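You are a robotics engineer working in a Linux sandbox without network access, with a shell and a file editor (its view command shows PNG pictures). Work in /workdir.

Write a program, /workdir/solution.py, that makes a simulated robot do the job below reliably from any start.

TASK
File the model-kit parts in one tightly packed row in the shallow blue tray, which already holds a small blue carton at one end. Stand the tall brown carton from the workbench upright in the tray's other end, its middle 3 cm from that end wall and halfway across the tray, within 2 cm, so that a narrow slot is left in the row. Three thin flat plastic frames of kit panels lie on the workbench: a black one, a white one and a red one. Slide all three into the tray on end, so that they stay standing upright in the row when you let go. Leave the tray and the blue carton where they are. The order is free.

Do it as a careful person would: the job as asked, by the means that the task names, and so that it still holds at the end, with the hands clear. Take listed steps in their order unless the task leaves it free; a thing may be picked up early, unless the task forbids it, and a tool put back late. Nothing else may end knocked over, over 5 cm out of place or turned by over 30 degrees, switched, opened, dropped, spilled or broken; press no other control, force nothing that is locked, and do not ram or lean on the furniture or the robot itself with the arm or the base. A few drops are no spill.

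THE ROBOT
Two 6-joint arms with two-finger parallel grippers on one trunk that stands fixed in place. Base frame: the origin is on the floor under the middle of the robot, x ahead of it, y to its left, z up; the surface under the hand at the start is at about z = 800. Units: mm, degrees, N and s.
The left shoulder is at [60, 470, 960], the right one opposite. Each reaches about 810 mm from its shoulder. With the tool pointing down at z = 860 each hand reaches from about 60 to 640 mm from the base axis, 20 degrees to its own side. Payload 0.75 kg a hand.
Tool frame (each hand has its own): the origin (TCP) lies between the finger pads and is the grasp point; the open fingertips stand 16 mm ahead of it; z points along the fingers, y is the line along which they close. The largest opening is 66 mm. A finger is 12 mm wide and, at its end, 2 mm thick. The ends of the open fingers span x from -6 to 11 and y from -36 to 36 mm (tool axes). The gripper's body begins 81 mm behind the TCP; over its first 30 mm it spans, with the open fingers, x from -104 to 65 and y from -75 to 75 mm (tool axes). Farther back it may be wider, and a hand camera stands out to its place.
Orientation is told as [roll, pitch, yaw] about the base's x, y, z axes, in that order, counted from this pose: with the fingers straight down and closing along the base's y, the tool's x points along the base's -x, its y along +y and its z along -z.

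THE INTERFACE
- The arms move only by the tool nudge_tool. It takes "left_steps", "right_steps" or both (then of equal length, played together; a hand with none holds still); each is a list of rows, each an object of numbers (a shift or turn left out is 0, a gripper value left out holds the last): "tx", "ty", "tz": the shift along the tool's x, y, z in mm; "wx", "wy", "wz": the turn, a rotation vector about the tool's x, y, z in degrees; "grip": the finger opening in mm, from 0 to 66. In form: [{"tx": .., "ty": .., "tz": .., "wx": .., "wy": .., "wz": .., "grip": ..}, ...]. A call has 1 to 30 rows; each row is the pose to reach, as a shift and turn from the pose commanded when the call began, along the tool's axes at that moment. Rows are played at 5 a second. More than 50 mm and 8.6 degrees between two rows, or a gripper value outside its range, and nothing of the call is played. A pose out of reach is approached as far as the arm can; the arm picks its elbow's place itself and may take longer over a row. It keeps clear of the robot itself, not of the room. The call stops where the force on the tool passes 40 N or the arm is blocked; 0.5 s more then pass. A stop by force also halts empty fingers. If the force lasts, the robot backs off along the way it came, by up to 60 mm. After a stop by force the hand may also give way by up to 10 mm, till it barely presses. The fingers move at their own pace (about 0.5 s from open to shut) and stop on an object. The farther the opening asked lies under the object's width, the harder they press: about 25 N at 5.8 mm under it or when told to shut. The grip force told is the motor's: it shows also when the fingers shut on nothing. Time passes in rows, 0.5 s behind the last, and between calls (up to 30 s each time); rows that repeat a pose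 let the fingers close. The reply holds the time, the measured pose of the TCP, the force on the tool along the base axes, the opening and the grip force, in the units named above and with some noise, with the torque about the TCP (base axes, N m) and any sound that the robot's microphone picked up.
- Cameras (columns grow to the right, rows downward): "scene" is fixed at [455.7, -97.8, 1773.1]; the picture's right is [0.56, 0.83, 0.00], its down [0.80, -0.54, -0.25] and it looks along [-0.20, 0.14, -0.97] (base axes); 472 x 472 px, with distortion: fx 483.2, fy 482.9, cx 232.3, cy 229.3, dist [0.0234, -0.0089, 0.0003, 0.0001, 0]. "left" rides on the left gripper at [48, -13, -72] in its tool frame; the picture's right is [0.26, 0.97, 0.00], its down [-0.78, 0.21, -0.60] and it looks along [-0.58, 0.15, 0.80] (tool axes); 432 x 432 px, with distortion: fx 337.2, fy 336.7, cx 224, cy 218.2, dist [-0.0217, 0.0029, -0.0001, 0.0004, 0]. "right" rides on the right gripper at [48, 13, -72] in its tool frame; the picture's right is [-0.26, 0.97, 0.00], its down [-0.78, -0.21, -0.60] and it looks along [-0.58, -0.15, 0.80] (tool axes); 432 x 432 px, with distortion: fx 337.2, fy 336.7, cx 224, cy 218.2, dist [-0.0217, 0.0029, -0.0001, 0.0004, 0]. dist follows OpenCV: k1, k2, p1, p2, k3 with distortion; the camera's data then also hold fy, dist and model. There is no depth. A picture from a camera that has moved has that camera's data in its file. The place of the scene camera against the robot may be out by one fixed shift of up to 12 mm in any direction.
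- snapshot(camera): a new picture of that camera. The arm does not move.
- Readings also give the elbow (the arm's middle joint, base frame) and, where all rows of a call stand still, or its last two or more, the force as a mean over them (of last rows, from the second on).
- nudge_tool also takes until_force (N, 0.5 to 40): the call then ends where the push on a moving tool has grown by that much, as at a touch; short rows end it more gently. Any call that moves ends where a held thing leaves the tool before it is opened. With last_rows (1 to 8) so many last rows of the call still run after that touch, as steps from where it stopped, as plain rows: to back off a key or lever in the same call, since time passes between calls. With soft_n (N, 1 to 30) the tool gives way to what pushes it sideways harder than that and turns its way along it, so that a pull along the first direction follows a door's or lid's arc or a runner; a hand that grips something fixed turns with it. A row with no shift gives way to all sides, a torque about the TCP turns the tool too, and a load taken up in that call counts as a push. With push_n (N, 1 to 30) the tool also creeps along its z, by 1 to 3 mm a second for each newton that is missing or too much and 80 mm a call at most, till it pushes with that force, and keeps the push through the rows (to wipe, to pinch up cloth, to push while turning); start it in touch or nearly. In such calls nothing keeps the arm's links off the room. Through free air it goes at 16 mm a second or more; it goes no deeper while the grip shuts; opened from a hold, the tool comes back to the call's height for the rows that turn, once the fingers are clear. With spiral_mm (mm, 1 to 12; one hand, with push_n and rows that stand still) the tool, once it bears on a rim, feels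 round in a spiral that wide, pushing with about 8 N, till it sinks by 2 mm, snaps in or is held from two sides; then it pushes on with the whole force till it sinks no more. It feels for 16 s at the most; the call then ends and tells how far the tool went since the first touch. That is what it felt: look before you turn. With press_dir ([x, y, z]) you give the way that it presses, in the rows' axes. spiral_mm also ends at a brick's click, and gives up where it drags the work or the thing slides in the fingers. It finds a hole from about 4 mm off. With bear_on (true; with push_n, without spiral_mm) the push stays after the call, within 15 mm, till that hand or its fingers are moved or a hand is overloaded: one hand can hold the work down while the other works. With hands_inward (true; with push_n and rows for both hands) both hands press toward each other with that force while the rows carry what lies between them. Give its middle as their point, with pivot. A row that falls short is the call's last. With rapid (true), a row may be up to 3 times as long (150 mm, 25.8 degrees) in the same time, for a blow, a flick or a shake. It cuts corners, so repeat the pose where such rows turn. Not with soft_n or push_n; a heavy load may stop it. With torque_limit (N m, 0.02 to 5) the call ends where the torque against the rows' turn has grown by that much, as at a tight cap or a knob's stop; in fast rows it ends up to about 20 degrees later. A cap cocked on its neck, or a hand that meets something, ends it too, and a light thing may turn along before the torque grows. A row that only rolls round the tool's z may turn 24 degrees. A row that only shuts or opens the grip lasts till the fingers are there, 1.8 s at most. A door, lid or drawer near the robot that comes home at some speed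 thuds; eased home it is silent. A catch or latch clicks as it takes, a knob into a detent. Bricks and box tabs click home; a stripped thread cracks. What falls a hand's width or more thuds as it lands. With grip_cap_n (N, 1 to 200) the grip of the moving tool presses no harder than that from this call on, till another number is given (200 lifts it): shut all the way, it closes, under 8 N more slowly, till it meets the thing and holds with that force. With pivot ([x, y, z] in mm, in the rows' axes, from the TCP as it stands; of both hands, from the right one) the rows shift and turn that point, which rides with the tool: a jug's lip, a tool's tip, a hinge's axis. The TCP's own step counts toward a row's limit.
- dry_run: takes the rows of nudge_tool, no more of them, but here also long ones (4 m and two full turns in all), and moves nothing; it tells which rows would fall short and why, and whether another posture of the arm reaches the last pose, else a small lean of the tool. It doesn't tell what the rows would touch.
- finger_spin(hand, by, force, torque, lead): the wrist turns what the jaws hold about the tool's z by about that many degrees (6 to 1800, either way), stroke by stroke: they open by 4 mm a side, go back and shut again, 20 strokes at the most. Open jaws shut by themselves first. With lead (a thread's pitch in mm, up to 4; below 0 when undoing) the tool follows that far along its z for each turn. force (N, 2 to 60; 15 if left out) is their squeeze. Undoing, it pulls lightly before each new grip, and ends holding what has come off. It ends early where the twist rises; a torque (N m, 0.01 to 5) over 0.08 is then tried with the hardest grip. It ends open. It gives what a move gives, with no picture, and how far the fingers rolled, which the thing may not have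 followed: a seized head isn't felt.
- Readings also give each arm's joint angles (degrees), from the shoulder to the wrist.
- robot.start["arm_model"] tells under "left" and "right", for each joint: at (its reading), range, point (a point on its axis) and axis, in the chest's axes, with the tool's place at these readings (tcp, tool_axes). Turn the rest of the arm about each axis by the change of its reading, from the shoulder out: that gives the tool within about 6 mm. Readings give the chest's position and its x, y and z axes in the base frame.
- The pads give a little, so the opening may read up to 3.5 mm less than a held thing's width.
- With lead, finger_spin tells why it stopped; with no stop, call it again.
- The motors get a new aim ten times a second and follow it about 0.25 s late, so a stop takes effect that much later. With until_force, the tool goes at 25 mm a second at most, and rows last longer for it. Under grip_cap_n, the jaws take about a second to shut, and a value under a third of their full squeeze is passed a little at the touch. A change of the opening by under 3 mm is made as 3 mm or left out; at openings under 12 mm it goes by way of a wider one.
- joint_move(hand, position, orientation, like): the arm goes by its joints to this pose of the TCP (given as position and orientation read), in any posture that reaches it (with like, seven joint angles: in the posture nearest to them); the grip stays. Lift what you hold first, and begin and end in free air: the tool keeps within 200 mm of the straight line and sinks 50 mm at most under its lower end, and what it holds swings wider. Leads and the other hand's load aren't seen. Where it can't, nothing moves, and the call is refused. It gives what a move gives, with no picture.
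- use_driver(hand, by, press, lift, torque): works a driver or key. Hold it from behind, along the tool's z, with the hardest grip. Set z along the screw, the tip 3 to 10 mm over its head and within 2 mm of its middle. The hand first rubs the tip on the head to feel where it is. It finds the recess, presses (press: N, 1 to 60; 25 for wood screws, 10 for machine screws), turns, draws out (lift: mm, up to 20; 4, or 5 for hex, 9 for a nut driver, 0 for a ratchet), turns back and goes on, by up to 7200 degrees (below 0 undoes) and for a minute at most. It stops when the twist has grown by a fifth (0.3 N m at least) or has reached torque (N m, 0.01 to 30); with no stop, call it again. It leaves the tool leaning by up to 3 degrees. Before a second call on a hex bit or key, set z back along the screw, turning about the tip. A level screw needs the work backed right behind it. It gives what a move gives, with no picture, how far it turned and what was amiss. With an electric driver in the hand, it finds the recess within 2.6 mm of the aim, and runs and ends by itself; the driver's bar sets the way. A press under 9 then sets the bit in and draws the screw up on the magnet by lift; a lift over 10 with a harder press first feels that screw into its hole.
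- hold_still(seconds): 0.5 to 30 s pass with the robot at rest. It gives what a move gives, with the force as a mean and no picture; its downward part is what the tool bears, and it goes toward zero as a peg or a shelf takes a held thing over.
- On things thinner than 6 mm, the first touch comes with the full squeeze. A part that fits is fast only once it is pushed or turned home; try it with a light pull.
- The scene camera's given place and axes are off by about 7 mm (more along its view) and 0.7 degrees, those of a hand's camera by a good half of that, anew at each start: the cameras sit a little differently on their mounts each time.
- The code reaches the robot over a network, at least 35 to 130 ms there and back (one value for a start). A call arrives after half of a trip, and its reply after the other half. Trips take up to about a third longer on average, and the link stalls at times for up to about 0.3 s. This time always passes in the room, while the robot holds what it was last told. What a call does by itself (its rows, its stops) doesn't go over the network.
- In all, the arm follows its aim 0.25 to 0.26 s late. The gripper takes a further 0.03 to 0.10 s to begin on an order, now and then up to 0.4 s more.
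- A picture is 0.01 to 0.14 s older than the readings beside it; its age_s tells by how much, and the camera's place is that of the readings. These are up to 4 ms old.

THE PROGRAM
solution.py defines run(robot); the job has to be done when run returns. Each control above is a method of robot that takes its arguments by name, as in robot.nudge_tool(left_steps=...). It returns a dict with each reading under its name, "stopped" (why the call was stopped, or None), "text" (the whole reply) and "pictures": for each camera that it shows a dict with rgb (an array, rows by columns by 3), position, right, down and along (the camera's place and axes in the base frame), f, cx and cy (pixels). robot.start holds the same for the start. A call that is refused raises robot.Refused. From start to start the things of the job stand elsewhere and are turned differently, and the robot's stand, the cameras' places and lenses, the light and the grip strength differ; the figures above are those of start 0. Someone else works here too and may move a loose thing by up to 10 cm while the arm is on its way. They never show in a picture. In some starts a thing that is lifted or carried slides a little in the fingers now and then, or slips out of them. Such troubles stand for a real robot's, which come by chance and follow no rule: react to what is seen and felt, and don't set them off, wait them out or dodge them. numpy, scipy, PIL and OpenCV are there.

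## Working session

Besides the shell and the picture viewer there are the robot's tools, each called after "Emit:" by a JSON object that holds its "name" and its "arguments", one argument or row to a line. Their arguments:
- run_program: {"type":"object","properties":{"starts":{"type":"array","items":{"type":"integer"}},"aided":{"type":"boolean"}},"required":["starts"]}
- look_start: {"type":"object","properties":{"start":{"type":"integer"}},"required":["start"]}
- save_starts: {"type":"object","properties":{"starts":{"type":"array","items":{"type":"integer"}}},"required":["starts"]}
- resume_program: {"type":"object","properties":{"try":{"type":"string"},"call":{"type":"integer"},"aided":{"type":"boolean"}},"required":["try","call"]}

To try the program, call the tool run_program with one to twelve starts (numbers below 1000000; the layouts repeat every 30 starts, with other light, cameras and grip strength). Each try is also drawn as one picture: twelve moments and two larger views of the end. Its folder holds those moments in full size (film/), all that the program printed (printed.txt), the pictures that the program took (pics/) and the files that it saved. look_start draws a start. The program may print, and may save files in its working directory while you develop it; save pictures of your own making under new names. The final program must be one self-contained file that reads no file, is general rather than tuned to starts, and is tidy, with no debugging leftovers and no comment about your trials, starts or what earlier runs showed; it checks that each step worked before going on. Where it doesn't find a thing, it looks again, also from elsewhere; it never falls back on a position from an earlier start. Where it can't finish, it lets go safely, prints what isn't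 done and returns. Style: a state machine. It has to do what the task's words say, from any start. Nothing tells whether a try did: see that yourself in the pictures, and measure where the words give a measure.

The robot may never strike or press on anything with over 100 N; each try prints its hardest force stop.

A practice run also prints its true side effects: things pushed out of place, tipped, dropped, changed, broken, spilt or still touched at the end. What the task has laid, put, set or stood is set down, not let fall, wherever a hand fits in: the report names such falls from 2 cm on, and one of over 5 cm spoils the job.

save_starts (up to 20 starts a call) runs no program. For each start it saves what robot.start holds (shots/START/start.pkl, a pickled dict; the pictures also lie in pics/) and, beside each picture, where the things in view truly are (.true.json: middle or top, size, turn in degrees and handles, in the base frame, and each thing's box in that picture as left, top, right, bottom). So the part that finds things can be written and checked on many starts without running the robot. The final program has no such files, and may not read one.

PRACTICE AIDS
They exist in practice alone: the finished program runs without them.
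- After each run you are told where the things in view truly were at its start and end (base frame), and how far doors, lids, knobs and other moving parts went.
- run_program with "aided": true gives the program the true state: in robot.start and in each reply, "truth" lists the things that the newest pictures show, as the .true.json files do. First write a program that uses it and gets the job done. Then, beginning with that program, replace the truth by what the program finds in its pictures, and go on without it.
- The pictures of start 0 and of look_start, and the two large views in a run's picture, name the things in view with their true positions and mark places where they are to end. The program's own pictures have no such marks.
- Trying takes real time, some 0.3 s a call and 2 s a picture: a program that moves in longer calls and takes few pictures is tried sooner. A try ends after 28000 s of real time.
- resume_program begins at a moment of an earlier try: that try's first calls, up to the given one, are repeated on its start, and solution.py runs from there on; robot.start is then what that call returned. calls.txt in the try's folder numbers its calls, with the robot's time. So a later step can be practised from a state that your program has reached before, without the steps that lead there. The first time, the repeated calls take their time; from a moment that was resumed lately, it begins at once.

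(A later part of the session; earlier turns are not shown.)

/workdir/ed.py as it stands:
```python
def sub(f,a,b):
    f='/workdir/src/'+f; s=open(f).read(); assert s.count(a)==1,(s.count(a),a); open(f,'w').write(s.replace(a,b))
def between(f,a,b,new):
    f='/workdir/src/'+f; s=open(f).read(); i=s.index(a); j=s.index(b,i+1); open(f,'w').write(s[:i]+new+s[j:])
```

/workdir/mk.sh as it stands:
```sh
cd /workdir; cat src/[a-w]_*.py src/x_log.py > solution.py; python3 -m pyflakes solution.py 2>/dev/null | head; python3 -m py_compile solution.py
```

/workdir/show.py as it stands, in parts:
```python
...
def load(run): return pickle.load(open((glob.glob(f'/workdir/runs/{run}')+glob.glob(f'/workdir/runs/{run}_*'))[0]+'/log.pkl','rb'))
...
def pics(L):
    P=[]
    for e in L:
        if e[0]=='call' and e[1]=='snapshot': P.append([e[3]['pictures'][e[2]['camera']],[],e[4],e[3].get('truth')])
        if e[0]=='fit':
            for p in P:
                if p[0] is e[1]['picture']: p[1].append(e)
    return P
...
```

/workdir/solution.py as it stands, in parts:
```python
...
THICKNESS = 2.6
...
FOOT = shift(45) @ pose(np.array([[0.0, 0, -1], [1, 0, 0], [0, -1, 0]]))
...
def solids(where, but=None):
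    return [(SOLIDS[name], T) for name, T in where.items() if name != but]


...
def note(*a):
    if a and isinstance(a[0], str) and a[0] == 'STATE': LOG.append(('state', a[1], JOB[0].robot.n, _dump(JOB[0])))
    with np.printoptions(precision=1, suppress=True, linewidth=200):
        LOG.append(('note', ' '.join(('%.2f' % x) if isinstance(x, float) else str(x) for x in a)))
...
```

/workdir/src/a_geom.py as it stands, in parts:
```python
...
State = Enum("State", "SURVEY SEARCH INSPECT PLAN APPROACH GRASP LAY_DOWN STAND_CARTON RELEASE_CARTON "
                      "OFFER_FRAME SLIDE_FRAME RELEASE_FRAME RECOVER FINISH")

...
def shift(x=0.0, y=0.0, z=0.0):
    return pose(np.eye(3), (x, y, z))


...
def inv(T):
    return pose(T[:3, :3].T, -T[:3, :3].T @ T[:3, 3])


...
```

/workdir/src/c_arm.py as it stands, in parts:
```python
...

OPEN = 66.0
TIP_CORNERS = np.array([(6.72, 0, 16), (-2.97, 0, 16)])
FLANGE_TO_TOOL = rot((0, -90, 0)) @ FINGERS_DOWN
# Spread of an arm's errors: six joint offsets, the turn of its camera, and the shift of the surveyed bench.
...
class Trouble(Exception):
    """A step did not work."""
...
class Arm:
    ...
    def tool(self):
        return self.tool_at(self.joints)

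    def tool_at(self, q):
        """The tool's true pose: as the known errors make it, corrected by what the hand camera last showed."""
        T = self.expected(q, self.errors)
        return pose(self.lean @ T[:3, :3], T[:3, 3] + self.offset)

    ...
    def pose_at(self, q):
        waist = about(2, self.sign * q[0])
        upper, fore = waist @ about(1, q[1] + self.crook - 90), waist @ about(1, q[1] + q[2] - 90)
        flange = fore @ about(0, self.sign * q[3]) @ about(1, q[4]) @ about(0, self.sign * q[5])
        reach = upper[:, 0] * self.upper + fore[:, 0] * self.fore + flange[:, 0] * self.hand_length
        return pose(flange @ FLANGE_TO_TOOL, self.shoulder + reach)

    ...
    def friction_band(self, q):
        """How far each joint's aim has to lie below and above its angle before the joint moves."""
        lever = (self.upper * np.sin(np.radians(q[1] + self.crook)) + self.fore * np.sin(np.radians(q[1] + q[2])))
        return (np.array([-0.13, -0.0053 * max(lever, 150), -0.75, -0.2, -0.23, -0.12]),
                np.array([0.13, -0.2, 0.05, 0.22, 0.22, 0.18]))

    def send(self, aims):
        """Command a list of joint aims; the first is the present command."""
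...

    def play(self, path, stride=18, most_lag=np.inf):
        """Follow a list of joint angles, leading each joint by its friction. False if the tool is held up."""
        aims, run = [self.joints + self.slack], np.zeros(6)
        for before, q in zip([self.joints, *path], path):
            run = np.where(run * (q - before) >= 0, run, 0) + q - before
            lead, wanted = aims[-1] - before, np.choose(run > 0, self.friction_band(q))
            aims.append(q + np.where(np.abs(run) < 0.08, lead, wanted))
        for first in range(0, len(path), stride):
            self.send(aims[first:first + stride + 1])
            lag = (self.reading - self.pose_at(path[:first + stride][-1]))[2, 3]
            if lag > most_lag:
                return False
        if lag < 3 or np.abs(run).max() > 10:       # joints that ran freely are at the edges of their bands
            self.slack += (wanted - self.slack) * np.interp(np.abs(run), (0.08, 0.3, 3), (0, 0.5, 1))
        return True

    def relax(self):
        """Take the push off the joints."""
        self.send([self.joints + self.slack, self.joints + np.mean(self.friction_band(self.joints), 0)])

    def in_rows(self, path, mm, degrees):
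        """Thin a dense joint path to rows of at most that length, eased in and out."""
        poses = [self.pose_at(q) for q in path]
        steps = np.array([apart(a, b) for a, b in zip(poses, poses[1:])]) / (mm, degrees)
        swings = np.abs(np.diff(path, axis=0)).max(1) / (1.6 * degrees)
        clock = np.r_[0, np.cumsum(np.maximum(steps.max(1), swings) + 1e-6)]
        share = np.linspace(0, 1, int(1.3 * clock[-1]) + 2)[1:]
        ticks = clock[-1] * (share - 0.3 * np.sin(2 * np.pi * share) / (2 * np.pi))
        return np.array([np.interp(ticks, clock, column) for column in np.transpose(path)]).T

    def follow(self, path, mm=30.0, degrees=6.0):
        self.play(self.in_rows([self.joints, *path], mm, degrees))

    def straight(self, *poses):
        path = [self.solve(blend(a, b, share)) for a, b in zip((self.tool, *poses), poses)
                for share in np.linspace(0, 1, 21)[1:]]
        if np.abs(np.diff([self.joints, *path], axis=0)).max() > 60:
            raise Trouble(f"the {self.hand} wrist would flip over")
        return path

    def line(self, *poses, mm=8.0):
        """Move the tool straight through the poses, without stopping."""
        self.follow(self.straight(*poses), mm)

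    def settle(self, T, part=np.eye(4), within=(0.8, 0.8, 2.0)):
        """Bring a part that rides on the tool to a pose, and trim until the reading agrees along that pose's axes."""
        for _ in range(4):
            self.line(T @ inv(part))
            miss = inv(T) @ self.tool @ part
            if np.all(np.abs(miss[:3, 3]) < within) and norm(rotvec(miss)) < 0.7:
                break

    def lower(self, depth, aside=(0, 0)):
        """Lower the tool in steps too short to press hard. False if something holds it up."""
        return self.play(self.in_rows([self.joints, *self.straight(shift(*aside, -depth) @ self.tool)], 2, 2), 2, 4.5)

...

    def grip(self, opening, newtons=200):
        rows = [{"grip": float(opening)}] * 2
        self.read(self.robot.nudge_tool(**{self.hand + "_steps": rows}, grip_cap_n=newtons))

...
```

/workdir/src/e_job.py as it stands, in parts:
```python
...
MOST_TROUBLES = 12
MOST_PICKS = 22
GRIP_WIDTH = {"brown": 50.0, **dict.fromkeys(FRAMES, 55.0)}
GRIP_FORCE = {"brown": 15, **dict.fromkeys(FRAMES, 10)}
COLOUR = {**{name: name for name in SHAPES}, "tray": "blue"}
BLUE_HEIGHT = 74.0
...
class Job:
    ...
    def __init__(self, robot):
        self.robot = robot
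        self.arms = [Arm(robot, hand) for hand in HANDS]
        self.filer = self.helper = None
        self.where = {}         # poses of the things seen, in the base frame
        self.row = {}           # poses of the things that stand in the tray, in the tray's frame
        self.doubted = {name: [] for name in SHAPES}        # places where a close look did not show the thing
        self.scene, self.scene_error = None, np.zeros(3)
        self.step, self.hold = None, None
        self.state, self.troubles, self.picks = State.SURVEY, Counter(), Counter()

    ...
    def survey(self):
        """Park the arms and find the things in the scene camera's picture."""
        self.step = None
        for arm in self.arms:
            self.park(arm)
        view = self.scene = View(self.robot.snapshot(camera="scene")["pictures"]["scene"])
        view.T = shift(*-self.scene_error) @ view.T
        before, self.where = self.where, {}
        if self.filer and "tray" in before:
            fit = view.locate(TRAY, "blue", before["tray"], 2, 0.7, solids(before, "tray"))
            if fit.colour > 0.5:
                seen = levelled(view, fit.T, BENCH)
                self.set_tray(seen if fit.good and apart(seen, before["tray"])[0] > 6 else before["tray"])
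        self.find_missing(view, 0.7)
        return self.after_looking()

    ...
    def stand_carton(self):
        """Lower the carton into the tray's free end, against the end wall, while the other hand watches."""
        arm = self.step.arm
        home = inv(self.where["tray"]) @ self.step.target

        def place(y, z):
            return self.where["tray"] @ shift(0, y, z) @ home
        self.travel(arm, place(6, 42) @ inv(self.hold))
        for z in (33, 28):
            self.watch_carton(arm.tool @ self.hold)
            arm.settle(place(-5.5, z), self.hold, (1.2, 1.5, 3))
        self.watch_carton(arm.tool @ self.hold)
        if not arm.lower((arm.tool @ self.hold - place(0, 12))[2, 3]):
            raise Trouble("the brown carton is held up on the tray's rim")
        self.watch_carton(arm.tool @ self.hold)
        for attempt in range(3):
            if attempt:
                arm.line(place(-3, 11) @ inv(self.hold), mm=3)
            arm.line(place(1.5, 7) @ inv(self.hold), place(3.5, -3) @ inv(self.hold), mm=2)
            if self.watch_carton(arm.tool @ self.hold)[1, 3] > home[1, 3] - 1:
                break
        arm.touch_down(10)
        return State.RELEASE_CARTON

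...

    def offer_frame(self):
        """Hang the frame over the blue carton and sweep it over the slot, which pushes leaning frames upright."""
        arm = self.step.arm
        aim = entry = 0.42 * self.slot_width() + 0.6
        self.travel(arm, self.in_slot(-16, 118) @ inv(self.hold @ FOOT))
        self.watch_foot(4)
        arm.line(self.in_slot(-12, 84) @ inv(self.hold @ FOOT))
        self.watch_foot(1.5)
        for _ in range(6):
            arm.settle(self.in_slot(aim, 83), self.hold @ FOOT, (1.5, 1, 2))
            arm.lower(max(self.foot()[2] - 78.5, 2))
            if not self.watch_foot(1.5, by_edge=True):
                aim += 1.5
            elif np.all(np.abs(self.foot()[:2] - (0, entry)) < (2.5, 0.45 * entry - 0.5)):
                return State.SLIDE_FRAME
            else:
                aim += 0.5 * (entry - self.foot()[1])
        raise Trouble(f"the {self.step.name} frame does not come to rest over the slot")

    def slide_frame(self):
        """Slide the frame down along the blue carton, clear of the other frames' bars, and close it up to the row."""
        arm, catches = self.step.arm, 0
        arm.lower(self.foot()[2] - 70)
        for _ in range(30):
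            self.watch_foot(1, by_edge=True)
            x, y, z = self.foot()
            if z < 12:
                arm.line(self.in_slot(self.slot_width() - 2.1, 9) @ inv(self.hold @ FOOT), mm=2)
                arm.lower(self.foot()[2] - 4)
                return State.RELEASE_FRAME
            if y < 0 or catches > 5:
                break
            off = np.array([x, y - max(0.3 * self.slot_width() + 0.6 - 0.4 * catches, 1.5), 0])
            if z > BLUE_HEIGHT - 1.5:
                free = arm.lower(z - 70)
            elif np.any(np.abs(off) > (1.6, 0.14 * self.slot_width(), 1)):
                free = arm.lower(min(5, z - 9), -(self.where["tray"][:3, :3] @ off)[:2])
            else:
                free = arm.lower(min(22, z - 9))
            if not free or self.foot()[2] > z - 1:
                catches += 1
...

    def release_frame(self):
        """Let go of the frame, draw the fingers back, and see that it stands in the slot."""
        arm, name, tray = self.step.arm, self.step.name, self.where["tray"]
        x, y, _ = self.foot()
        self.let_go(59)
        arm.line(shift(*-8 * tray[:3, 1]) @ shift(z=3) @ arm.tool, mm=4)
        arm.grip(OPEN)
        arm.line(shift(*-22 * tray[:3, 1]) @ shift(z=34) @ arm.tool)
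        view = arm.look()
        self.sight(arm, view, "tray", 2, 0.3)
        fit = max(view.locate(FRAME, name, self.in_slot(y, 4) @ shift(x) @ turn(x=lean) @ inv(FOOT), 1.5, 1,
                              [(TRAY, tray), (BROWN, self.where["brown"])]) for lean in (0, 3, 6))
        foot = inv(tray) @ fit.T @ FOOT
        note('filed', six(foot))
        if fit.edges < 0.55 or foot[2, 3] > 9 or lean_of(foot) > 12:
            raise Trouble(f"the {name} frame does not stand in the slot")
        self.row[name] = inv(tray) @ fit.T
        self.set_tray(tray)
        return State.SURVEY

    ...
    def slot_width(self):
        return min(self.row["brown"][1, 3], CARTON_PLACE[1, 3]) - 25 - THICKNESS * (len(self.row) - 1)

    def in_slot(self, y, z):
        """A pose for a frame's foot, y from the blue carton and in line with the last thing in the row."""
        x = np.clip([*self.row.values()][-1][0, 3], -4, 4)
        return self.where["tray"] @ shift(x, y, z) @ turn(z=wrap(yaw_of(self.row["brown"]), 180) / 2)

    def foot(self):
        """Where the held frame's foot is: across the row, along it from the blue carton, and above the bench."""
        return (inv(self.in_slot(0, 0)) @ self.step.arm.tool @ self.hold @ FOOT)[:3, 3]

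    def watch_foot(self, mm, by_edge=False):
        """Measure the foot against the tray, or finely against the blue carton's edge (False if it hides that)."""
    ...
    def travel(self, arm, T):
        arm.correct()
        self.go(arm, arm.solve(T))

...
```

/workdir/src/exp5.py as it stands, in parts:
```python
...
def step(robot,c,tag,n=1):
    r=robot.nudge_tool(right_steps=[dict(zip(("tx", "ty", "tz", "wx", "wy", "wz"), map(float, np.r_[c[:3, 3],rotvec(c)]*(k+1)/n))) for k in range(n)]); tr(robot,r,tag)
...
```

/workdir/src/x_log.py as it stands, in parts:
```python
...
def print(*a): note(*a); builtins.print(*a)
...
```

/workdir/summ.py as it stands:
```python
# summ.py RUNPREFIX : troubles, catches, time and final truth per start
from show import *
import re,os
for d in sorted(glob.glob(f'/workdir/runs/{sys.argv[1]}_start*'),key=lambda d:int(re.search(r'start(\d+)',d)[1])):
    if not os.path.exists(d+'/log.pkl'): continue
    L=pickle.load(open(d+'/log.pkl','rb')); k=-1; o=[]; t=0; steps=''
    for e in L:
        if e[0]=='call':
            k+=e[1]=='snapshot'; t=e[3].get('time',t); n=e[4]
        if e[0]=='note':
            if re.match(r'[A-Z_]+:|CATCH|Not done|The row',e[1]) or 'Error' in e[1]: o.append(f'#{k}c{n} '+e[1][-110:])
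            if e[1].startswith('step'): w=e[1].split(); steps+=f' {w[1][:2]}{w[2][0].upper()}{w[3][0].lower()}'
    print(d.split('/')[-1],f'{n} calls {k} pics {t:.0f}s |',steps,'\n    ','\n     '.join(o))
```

```bash
cd /workdir && python show.py 015_start5 t60:90 | grep -v miss | sed 's/<red [^>]*>//; s/hold//' | cut -c1-220; python show.py 015_start5 '74:82' 1; python - <<'E'
from show import *
for s in (2,5,6,7,8,9):
    L=load(f'015_start{s}');P=pics(L)
    print(s,[(i,*['%.2f/%.2f'%(e[10],e[11]) for e in p[1] if e[4]=='blue'][:2]) for i,p in enumerate(P) if p[0]['position'][2]>1400])
E
```

```text
#60 c300  | [2.9 -0.5 -1.1] | touch [1. 0. 0.8 -0.1 -0.4 -0.1] 0.52
#61 c304  |  [-0.2 0.1 -0.6 -0.1 -0. 0. ] | OFFER_FRAME
#62 c309  |  [-0.7 0.1 -0.7 -0.1 0.7 0.2] <blue 0.96 0.93> | [0.6 1.8 0.8] | foot [2.2 -14.6 119.3 0.7 -0.2 0.1]
#63 c312  |  [-0.3 0.1 -0.6 -0. 0.1 0.1] <blue 0.97 0.95> | [1.1 1.1 1.5] | foot [0.2 -12.7 85.6 -0.3 0.1 -0.3]
#64 c318  |  [-0.7 0.1 -0.7 -0.1 0.7 0.1] <blue 0.94 0.97> | [1. 0.4 2. ] | edge -0.52 -0.13 3.97 | foot [-0.2 3.9 79.5 0.4 -0.3 -0.1] | SLIDE_FRAME
#65 c324  |  [-0.6 0.1 -0.6 -0.2 0.5 0.1] <blue 0.94 0.98> | [0.9 0.4 2. ] | edge -0.61 -0.24 1.40 | foot [-0.2 3.3 69.9 0.1 -0.2 -0.1] | CATCH
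#66 c331  |  [-0.7 -0.3 0.1 -0.1 -0.7 -0.5] <blue 0.94 0.98> | [0.8 0.9 1.7] | edge -0.67 0.04 2.04 | foot [-1.5 4. 66.4 -0.4 0.3 0.1] | CATCH
#67 c336  |  [-0.5 -0.3 0.1 -0.1 -0.9 -0.5] <blue 0.94 0.97> | [1. 0.6 1.5] | edge -0.64 -0.15 1.68 | foot [-0.2 3.6 67.2 -0.2 0.2 0.2]
#68 c340  |  [-0.6 -0.3 0.1 -0.1 -0.8 -0.4] <blue 0.94 0.96> | [1.1 0.5 1.8] | edge -0.73 -0.19 1.75 | foot [-0.9 3.8 64.9 0.4 0.2 0.1]
#69 c344  |  [-0.5 -0.2 0.1 -0.1 -1. -0.4] <blue 0.94 0.94> | [1.2 0.6 2. ] | edge -0.63 -0.10 1.13 | foot [0.5 3.1 61.8 0.5 0.1 0. ]
#70 c348  |  [-0.6 -0.2 0.1 -0.1 -0.9 -0.4] <blue 0.94 0.96> | [1.5 0.4 1.9] | edge -1.09 -0.11 -0.21 | foot [0.6 2.2 57.6 0.6 0.2 0.2]
#71 c358  |  [-0.7 -0.2 0.1 -0.1 -0.7 -0.4] <blue 0.92 0.96> | [1.3 0.7 2.6] | edge -1.69 -0.25 -0.77 | foot [0.3 2.2 35.8 0.6 0.3 0. ]
#72 c368  |  [-0.9 -0.3 0.2 -0.3 -0.7 -0.6] <blue 0.95 0.95> | [1.6 0.3 2.6] | edge -2.19 -0.13 -0.56 | foot [0.2 2.9 12.8 0.9 0.4 0.2]
#73 c372  |  [-0.9 -0.3 -0.6 -0.3 0.4 -0.5] <blue 0.94 0.96> | [1.7 0.2 2.7] | edge -2.52 -0.09 0.78 | foot [-0.9 4.6 10.3 2.3 0.3 0.2] | RELEASE_FRAME
#74 c380 <blue 0.87 0.95> | [2.4 4.1 1.9]  <red 0.79 0.92> <red 0.76 0.81> | filed [1. 5.5 4.3 1.3 0.3 -0.2] | SURVEY
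#75 c383 | SEARCH
#76 c386 <blue 0.41 0.11> <blue 0.58 0.13> <blue 0.48 0.07>
#77 c389 <blue 0.47 0.30> <blue 0.64 0.35> <blue 0.40 0.18> <blue 0.60 0.30>
#78 c392 <blue 0.53 0.22> <blue 0.55 0.24> <blue 0.50 0.17> <blue 0.33 0.18>
#79 c395 <blue 0.42 0.01>
#80 c399 <blue 0.41 0.20> <blue 0.36 0.20> <blue 0.36 0.19> <blue 0.43 0.20>
#81 c402 <blue 0.50 0.47> <blue 0.46 0.58> <blue 0.87 0.56> <blue 0.80 0.53> <blue 0.87 0.57> | tray [406 -51 0] 0.87 0.57 | SEARCH: found nothing more that can be picked up | RECOVER | SURVEY
#82 c405 | PLAN | The row is complete.
2 [(0, '0.74/0.90', '0.61/0.21'), (3, '0.73/0.90'), (14, '0.80/0.71'), (29, '0.89/0.71'), (35, '0.89/0.70'), (51, '0.89/0.73'), (57, '0.89/0.73'), (74, '0.87/0.72')]
5 [(0, '0.77/0.81', '0.85/0.83'), (3, '0.79/0.81'), (14, '0.87/0.55'), (29, '0.89/0.55'), (35, '0.89/0.55'), (50, '0.90/0.54'), (56, '0.90/0.55'), (75, '0.90/0.49', '0.72/0.22'), (82, '0.90/0.53')]
6 [(0, '0.62/0.89', '0.51/0.41'), (3, '0.65/0.89'), (14, '0.57/0.82'), (32, '0.51/0.82'), (35, '0.50/0.82'), (51, '0.53/0.84'), (57, '0.52/0.84'), (73, '0.47/0.78')]
7 [(0, '0.80/0.86', '0.80/0.85'), (3, '0.78/0.85'), (7, '0.78/0.85'), (18, '0.82/0.69'), (33, '0.81/0.68'), (48, '0.81/0.71'), (54, '0.81/0.71'), (71, '0.82/0.72')]
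8 [(0, '0.70/0.86', '0.52/0.23'), (3, '0.70/0.88'), (8, '0.70/0.88'), (12, '0.70/0.87'), (23, '0.72/0.76'), (37, '0.72/0.76'), (42, '0.72/0.76'), (48, '0.72/0.77'), (65, '0.76/0.73'), (71, '0.74/0.73'), (97, '0.88/0.74'), (122, '0.47/0.60'), (131, '0.43/0.58')]
9 [(0, '0.87/0.78', '0.53/0.15'), (3, '0.88/0.80'), (14, '0.88/0.54'), (19, '0.90/0.54'), (33, '0.90/0.55'), (39, '0.90/0.55'), (45, '0.90/0.54'), (51, '0.90/0.55'), (67, '0.91/0.52'), (73, '0.90/0.52'), (89, '0.91/0.50')]
```

View /workdir/m1.png

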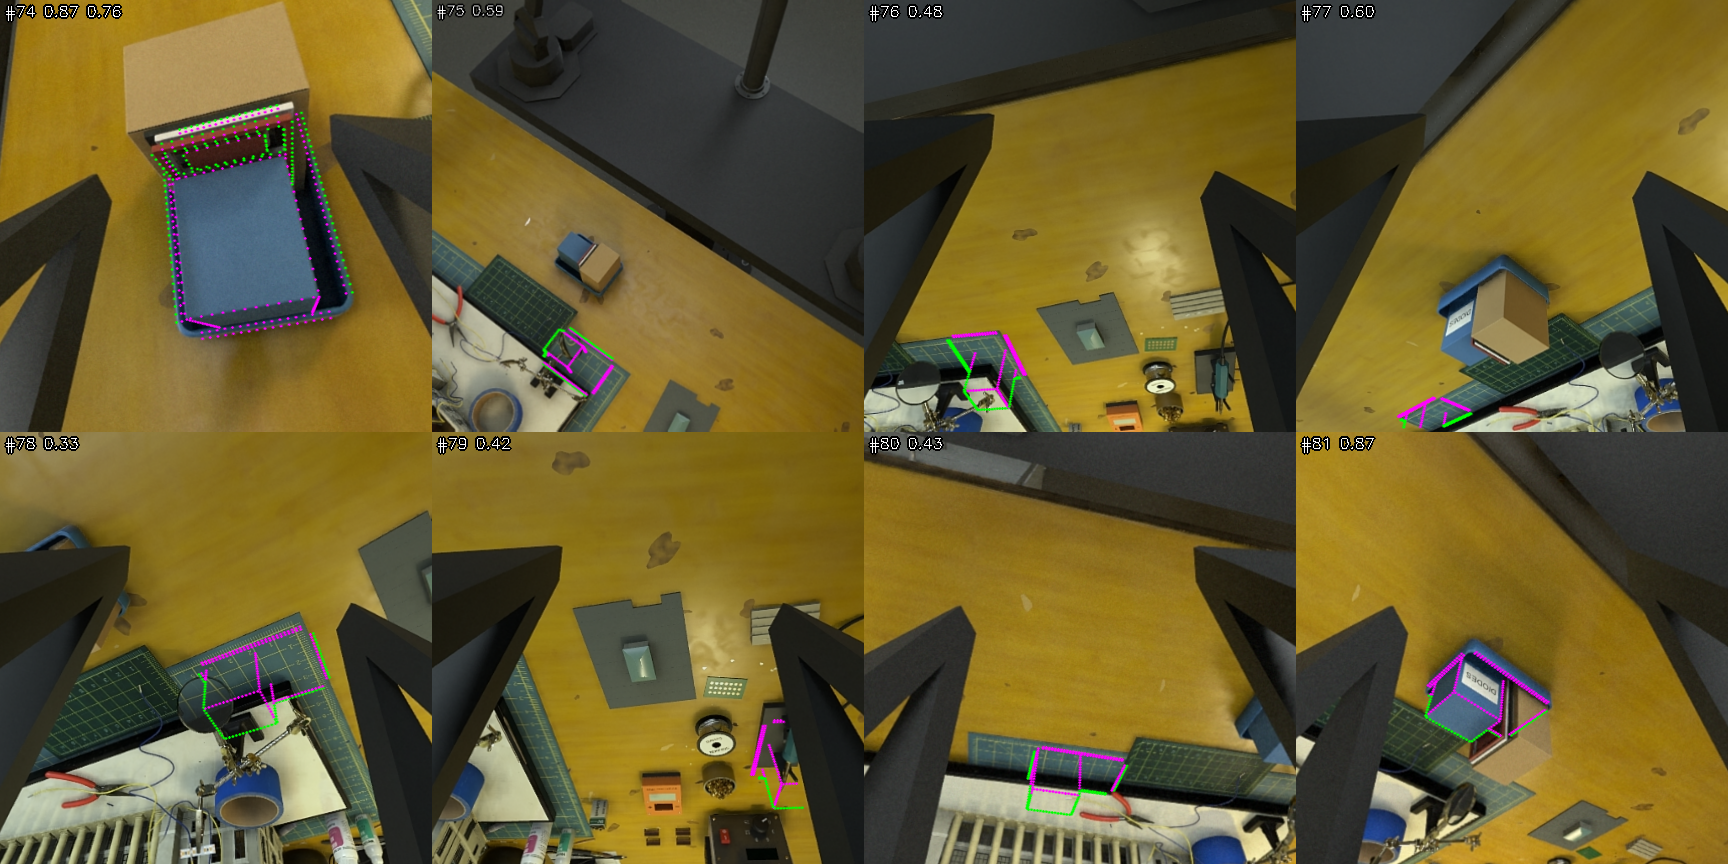

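```bash
cd /workdir && python - <<'E'
from ed import *
between('c_arm.py','    def play(self','    def relax','''    def aims_for(self, path):
        """The aims that lead each joint along a path by its friction, and how far each joint runs one way at the end."""
        aims, run = [self.joints + self.slack], np.zeros(6)
        for before, q in zip([self.joints, *path], path):
            run = np.where(run * (q - before) >= 0, run, 0) + q - before
            lead, wanted = aims[-1] - before, np.choose(run > 0, self.friction_band(q))
            aims.append(q + np.where(np.abs(run) < 0.08, lead, wanted))
        return aims, run

    def ran_freely(self, run):
        """Joints that have run freely are at the edges of their friction bands."""
        edge = np.choose(run > 0, self.friction_band(self.joints))
        self.slack += (edge - self.slack) * np.interp(np.abs(run), (0.08, 0.3, 3), (0, 0.5, 1))

''')
between('c_arm.py','    def follow(self','    def straight','''    def follow(self, path, mm=30.0, degrees=6.0):
        aims, run = self.aims_for(self.in_rows(path, mm, degrees))
        for first in range(0, len(aims) - 1, ROWS_PER_CALL):
            self.send(aims[first:first + ROWS_PER_CALL + 1])
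        if (self.tool - self.tool_at(path[-1]))[2, 3] < 3 or np.abs(run).max() > 10:
            self.ran_freely(run)

''')
sub('c_arm.py','''        poses = [self.pose_at(q) for q in path]
''','''        path = [self.joints, *path]
        poses = [self.pose_at(q) for q in path]
''')
sub('c_arm.py','OPEN = 66.0\n','OPEN = 66.0\nROWS_PER_CALL = 18\n')
between('c_arm.py','    def lower(self','    def grip(','''    def lower(self, T):
        """Lower the tool to a pose in steps too short to press hard. False if something holds it up."""
        top = self.tool[2, 3]
        path = self.in_rows(self.straight(T, shift(z=-9) @ T), 2, 2)
        aims, run = self.aims_for(path)
        done, usual_lag = 0, 4.0
        while self.tool[2, 3] > T[2, 3] + 1:
            rows = 1 if self.tool[2, 3] < T[2, 3] + 3 else 2
            self.send(aims[done:done + rows + 1])
            done = min(done + rows, len(path))
            lag = (self.tool - self.tool_at(path[done - 1]))[2, 3]
            if lag > usual_lag + 4:
                return False
            if self.tool[2, 3] < top - 2:
                usual_lag = min(usual_lag, max(lag, 0) + 0.5)
        self.ran_freely(run)
        return True

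    def sink(self, depth):
        return self.lower(shift(z=-depth) @ self.tool)

    def touch_down(self, most):
        if self.sink(most):
            raise Trouble(f"the {self.hand} hand felt nothing under it")
        self.relax()

''')
sub('e_job.py','arm.lower((arm.tool @ self.hold - place(0, 12))[2, 3])','arm.sink((arm.tool @ self.hold - place(0, 13))[2, 3])')
between('e_job.py','    def offer_frame','    def release_frame','''    def offer_frame(self):
        """Hang the frame upright over the blue carton."""
        self.travel(self.step.arm, self.tool_for(-16, 118))
        self.watch_foot(4)
        self.step.arm.line(self.tool_for(-12, 84))
        self.watch_foot(1.5)
        self.catches = 0
        return State.AIM_FRAME

    def aim_frame(self):
        """Sweep the frame over the slot, which pushes leaning frames upright."""
        arm, width = self.step.arm, self.slot_width()
        aim = entry = 0.4 * width + 1.2
        for _ in range(6):
            arm.settle(self.in_slot(aim, 83), self.hold @ FOOT, (1.5, 1, 2))
            arm.sink(max(self.foot()[2] - 78.5, 2))
            edge_seen = self.watch_foot(1.5, by_edge=True)
            x, y, _ = self.foot()
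            if edge_seen and abs(x) < 2.5 and 1.5 + 0.16 * width < y < width - 0.7:
                return State.SLIDE_FRAME
            aim += 0.5 * (entry - y) if edge_seen else 1.5
        raise Trouble(f"the {self.step.name} frame does not come to rest over the slot")

    def slide_frame(self):
        """Slide the frame down near the blue carton, clear of the other frames' bars, and close it up to the row."""
        arm, width = self.step.arm, self.slot_width()
        free = arm.sink(self.foot()[2] - 70)
        while self.catches <= MOST_CATCHES:
            if not free:
                self.catches += 1
                note('CATCH', self.foot())
                arm.line(shift(z=4) @ arm.tool, mm=2)
            self.watch_foot(1, by_edge=True)
            _, y, z = self.foot()
            if z > BLUE_HEIGHT - 1.5 or y < 0:
                return State.AIM_FRAME
            if z < 13:
                arm.line(self.tool_for(width - 1.8, min(z, 9)), mm=2)
                arm.sink(self.foot()[2] - 4)
                return State.RELEASE_FRAME
            path = max(0.25 * width + 1.4 - 0.4 * self.catches, 1.8)
            if not free:
                arm.settle(self.in_slot(path, min(z, 70)), self.hold @ FOOT, (1.5, 0.8, 3))
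            free = arm.lower(self.tool_for(path, 61 if z > 66 else max(z - 18, 9)))
        raise Trouble(f"the {self.step.name} frame is held up on its way down")

''')
sub('e_job.py','MOST_PICKS = 22\n','MOST_PICKS = 22\nMOST_CATCHES = 5\nFRAME_PITCH = 3.0\n')
sub('e_job.py','25 - THICKNESS * (len(self.row) - 1)','25 - FRAME_PITCH * (len(self.row) - 1)')
sub('e_job.py','self.step, self.hold = None, None','self.step, self.hold, self.catches = None, None, 0')
sub('e_job.py','''    def foot(self):''','''    def tool_for(self, y, z):
        return self.in_slot(y, z) @ inv(self.hold @ FOOT)

    def foot(self):''')
sub('a_geom.py','OFFER_FRAME SLIDE','OFFER_FRAME AIM_FRAME SLIDE')
sub('e_job.py','''before["tray"], 2, 0.7, solids(before, "tray"))
            if fit.colour > 0.5:''','''before["tray"], (5, 5, 2), 0.7, solids(before, "tray"))
            if fit.merit > 0.6:''')
E
sh mk.sh; grep -n 'lower(\|\.play(' solution.py
```

```text
678:    def lower(self, T):
697:        return self.lower(shift(z=-depth) @ self.tool)
941:                self.state = getattr(self, self.state.name.lower())()
1148:            free = arm.lower(self.tool_for(path, 61 if z > 66 else max(z - 18, 9)))
```

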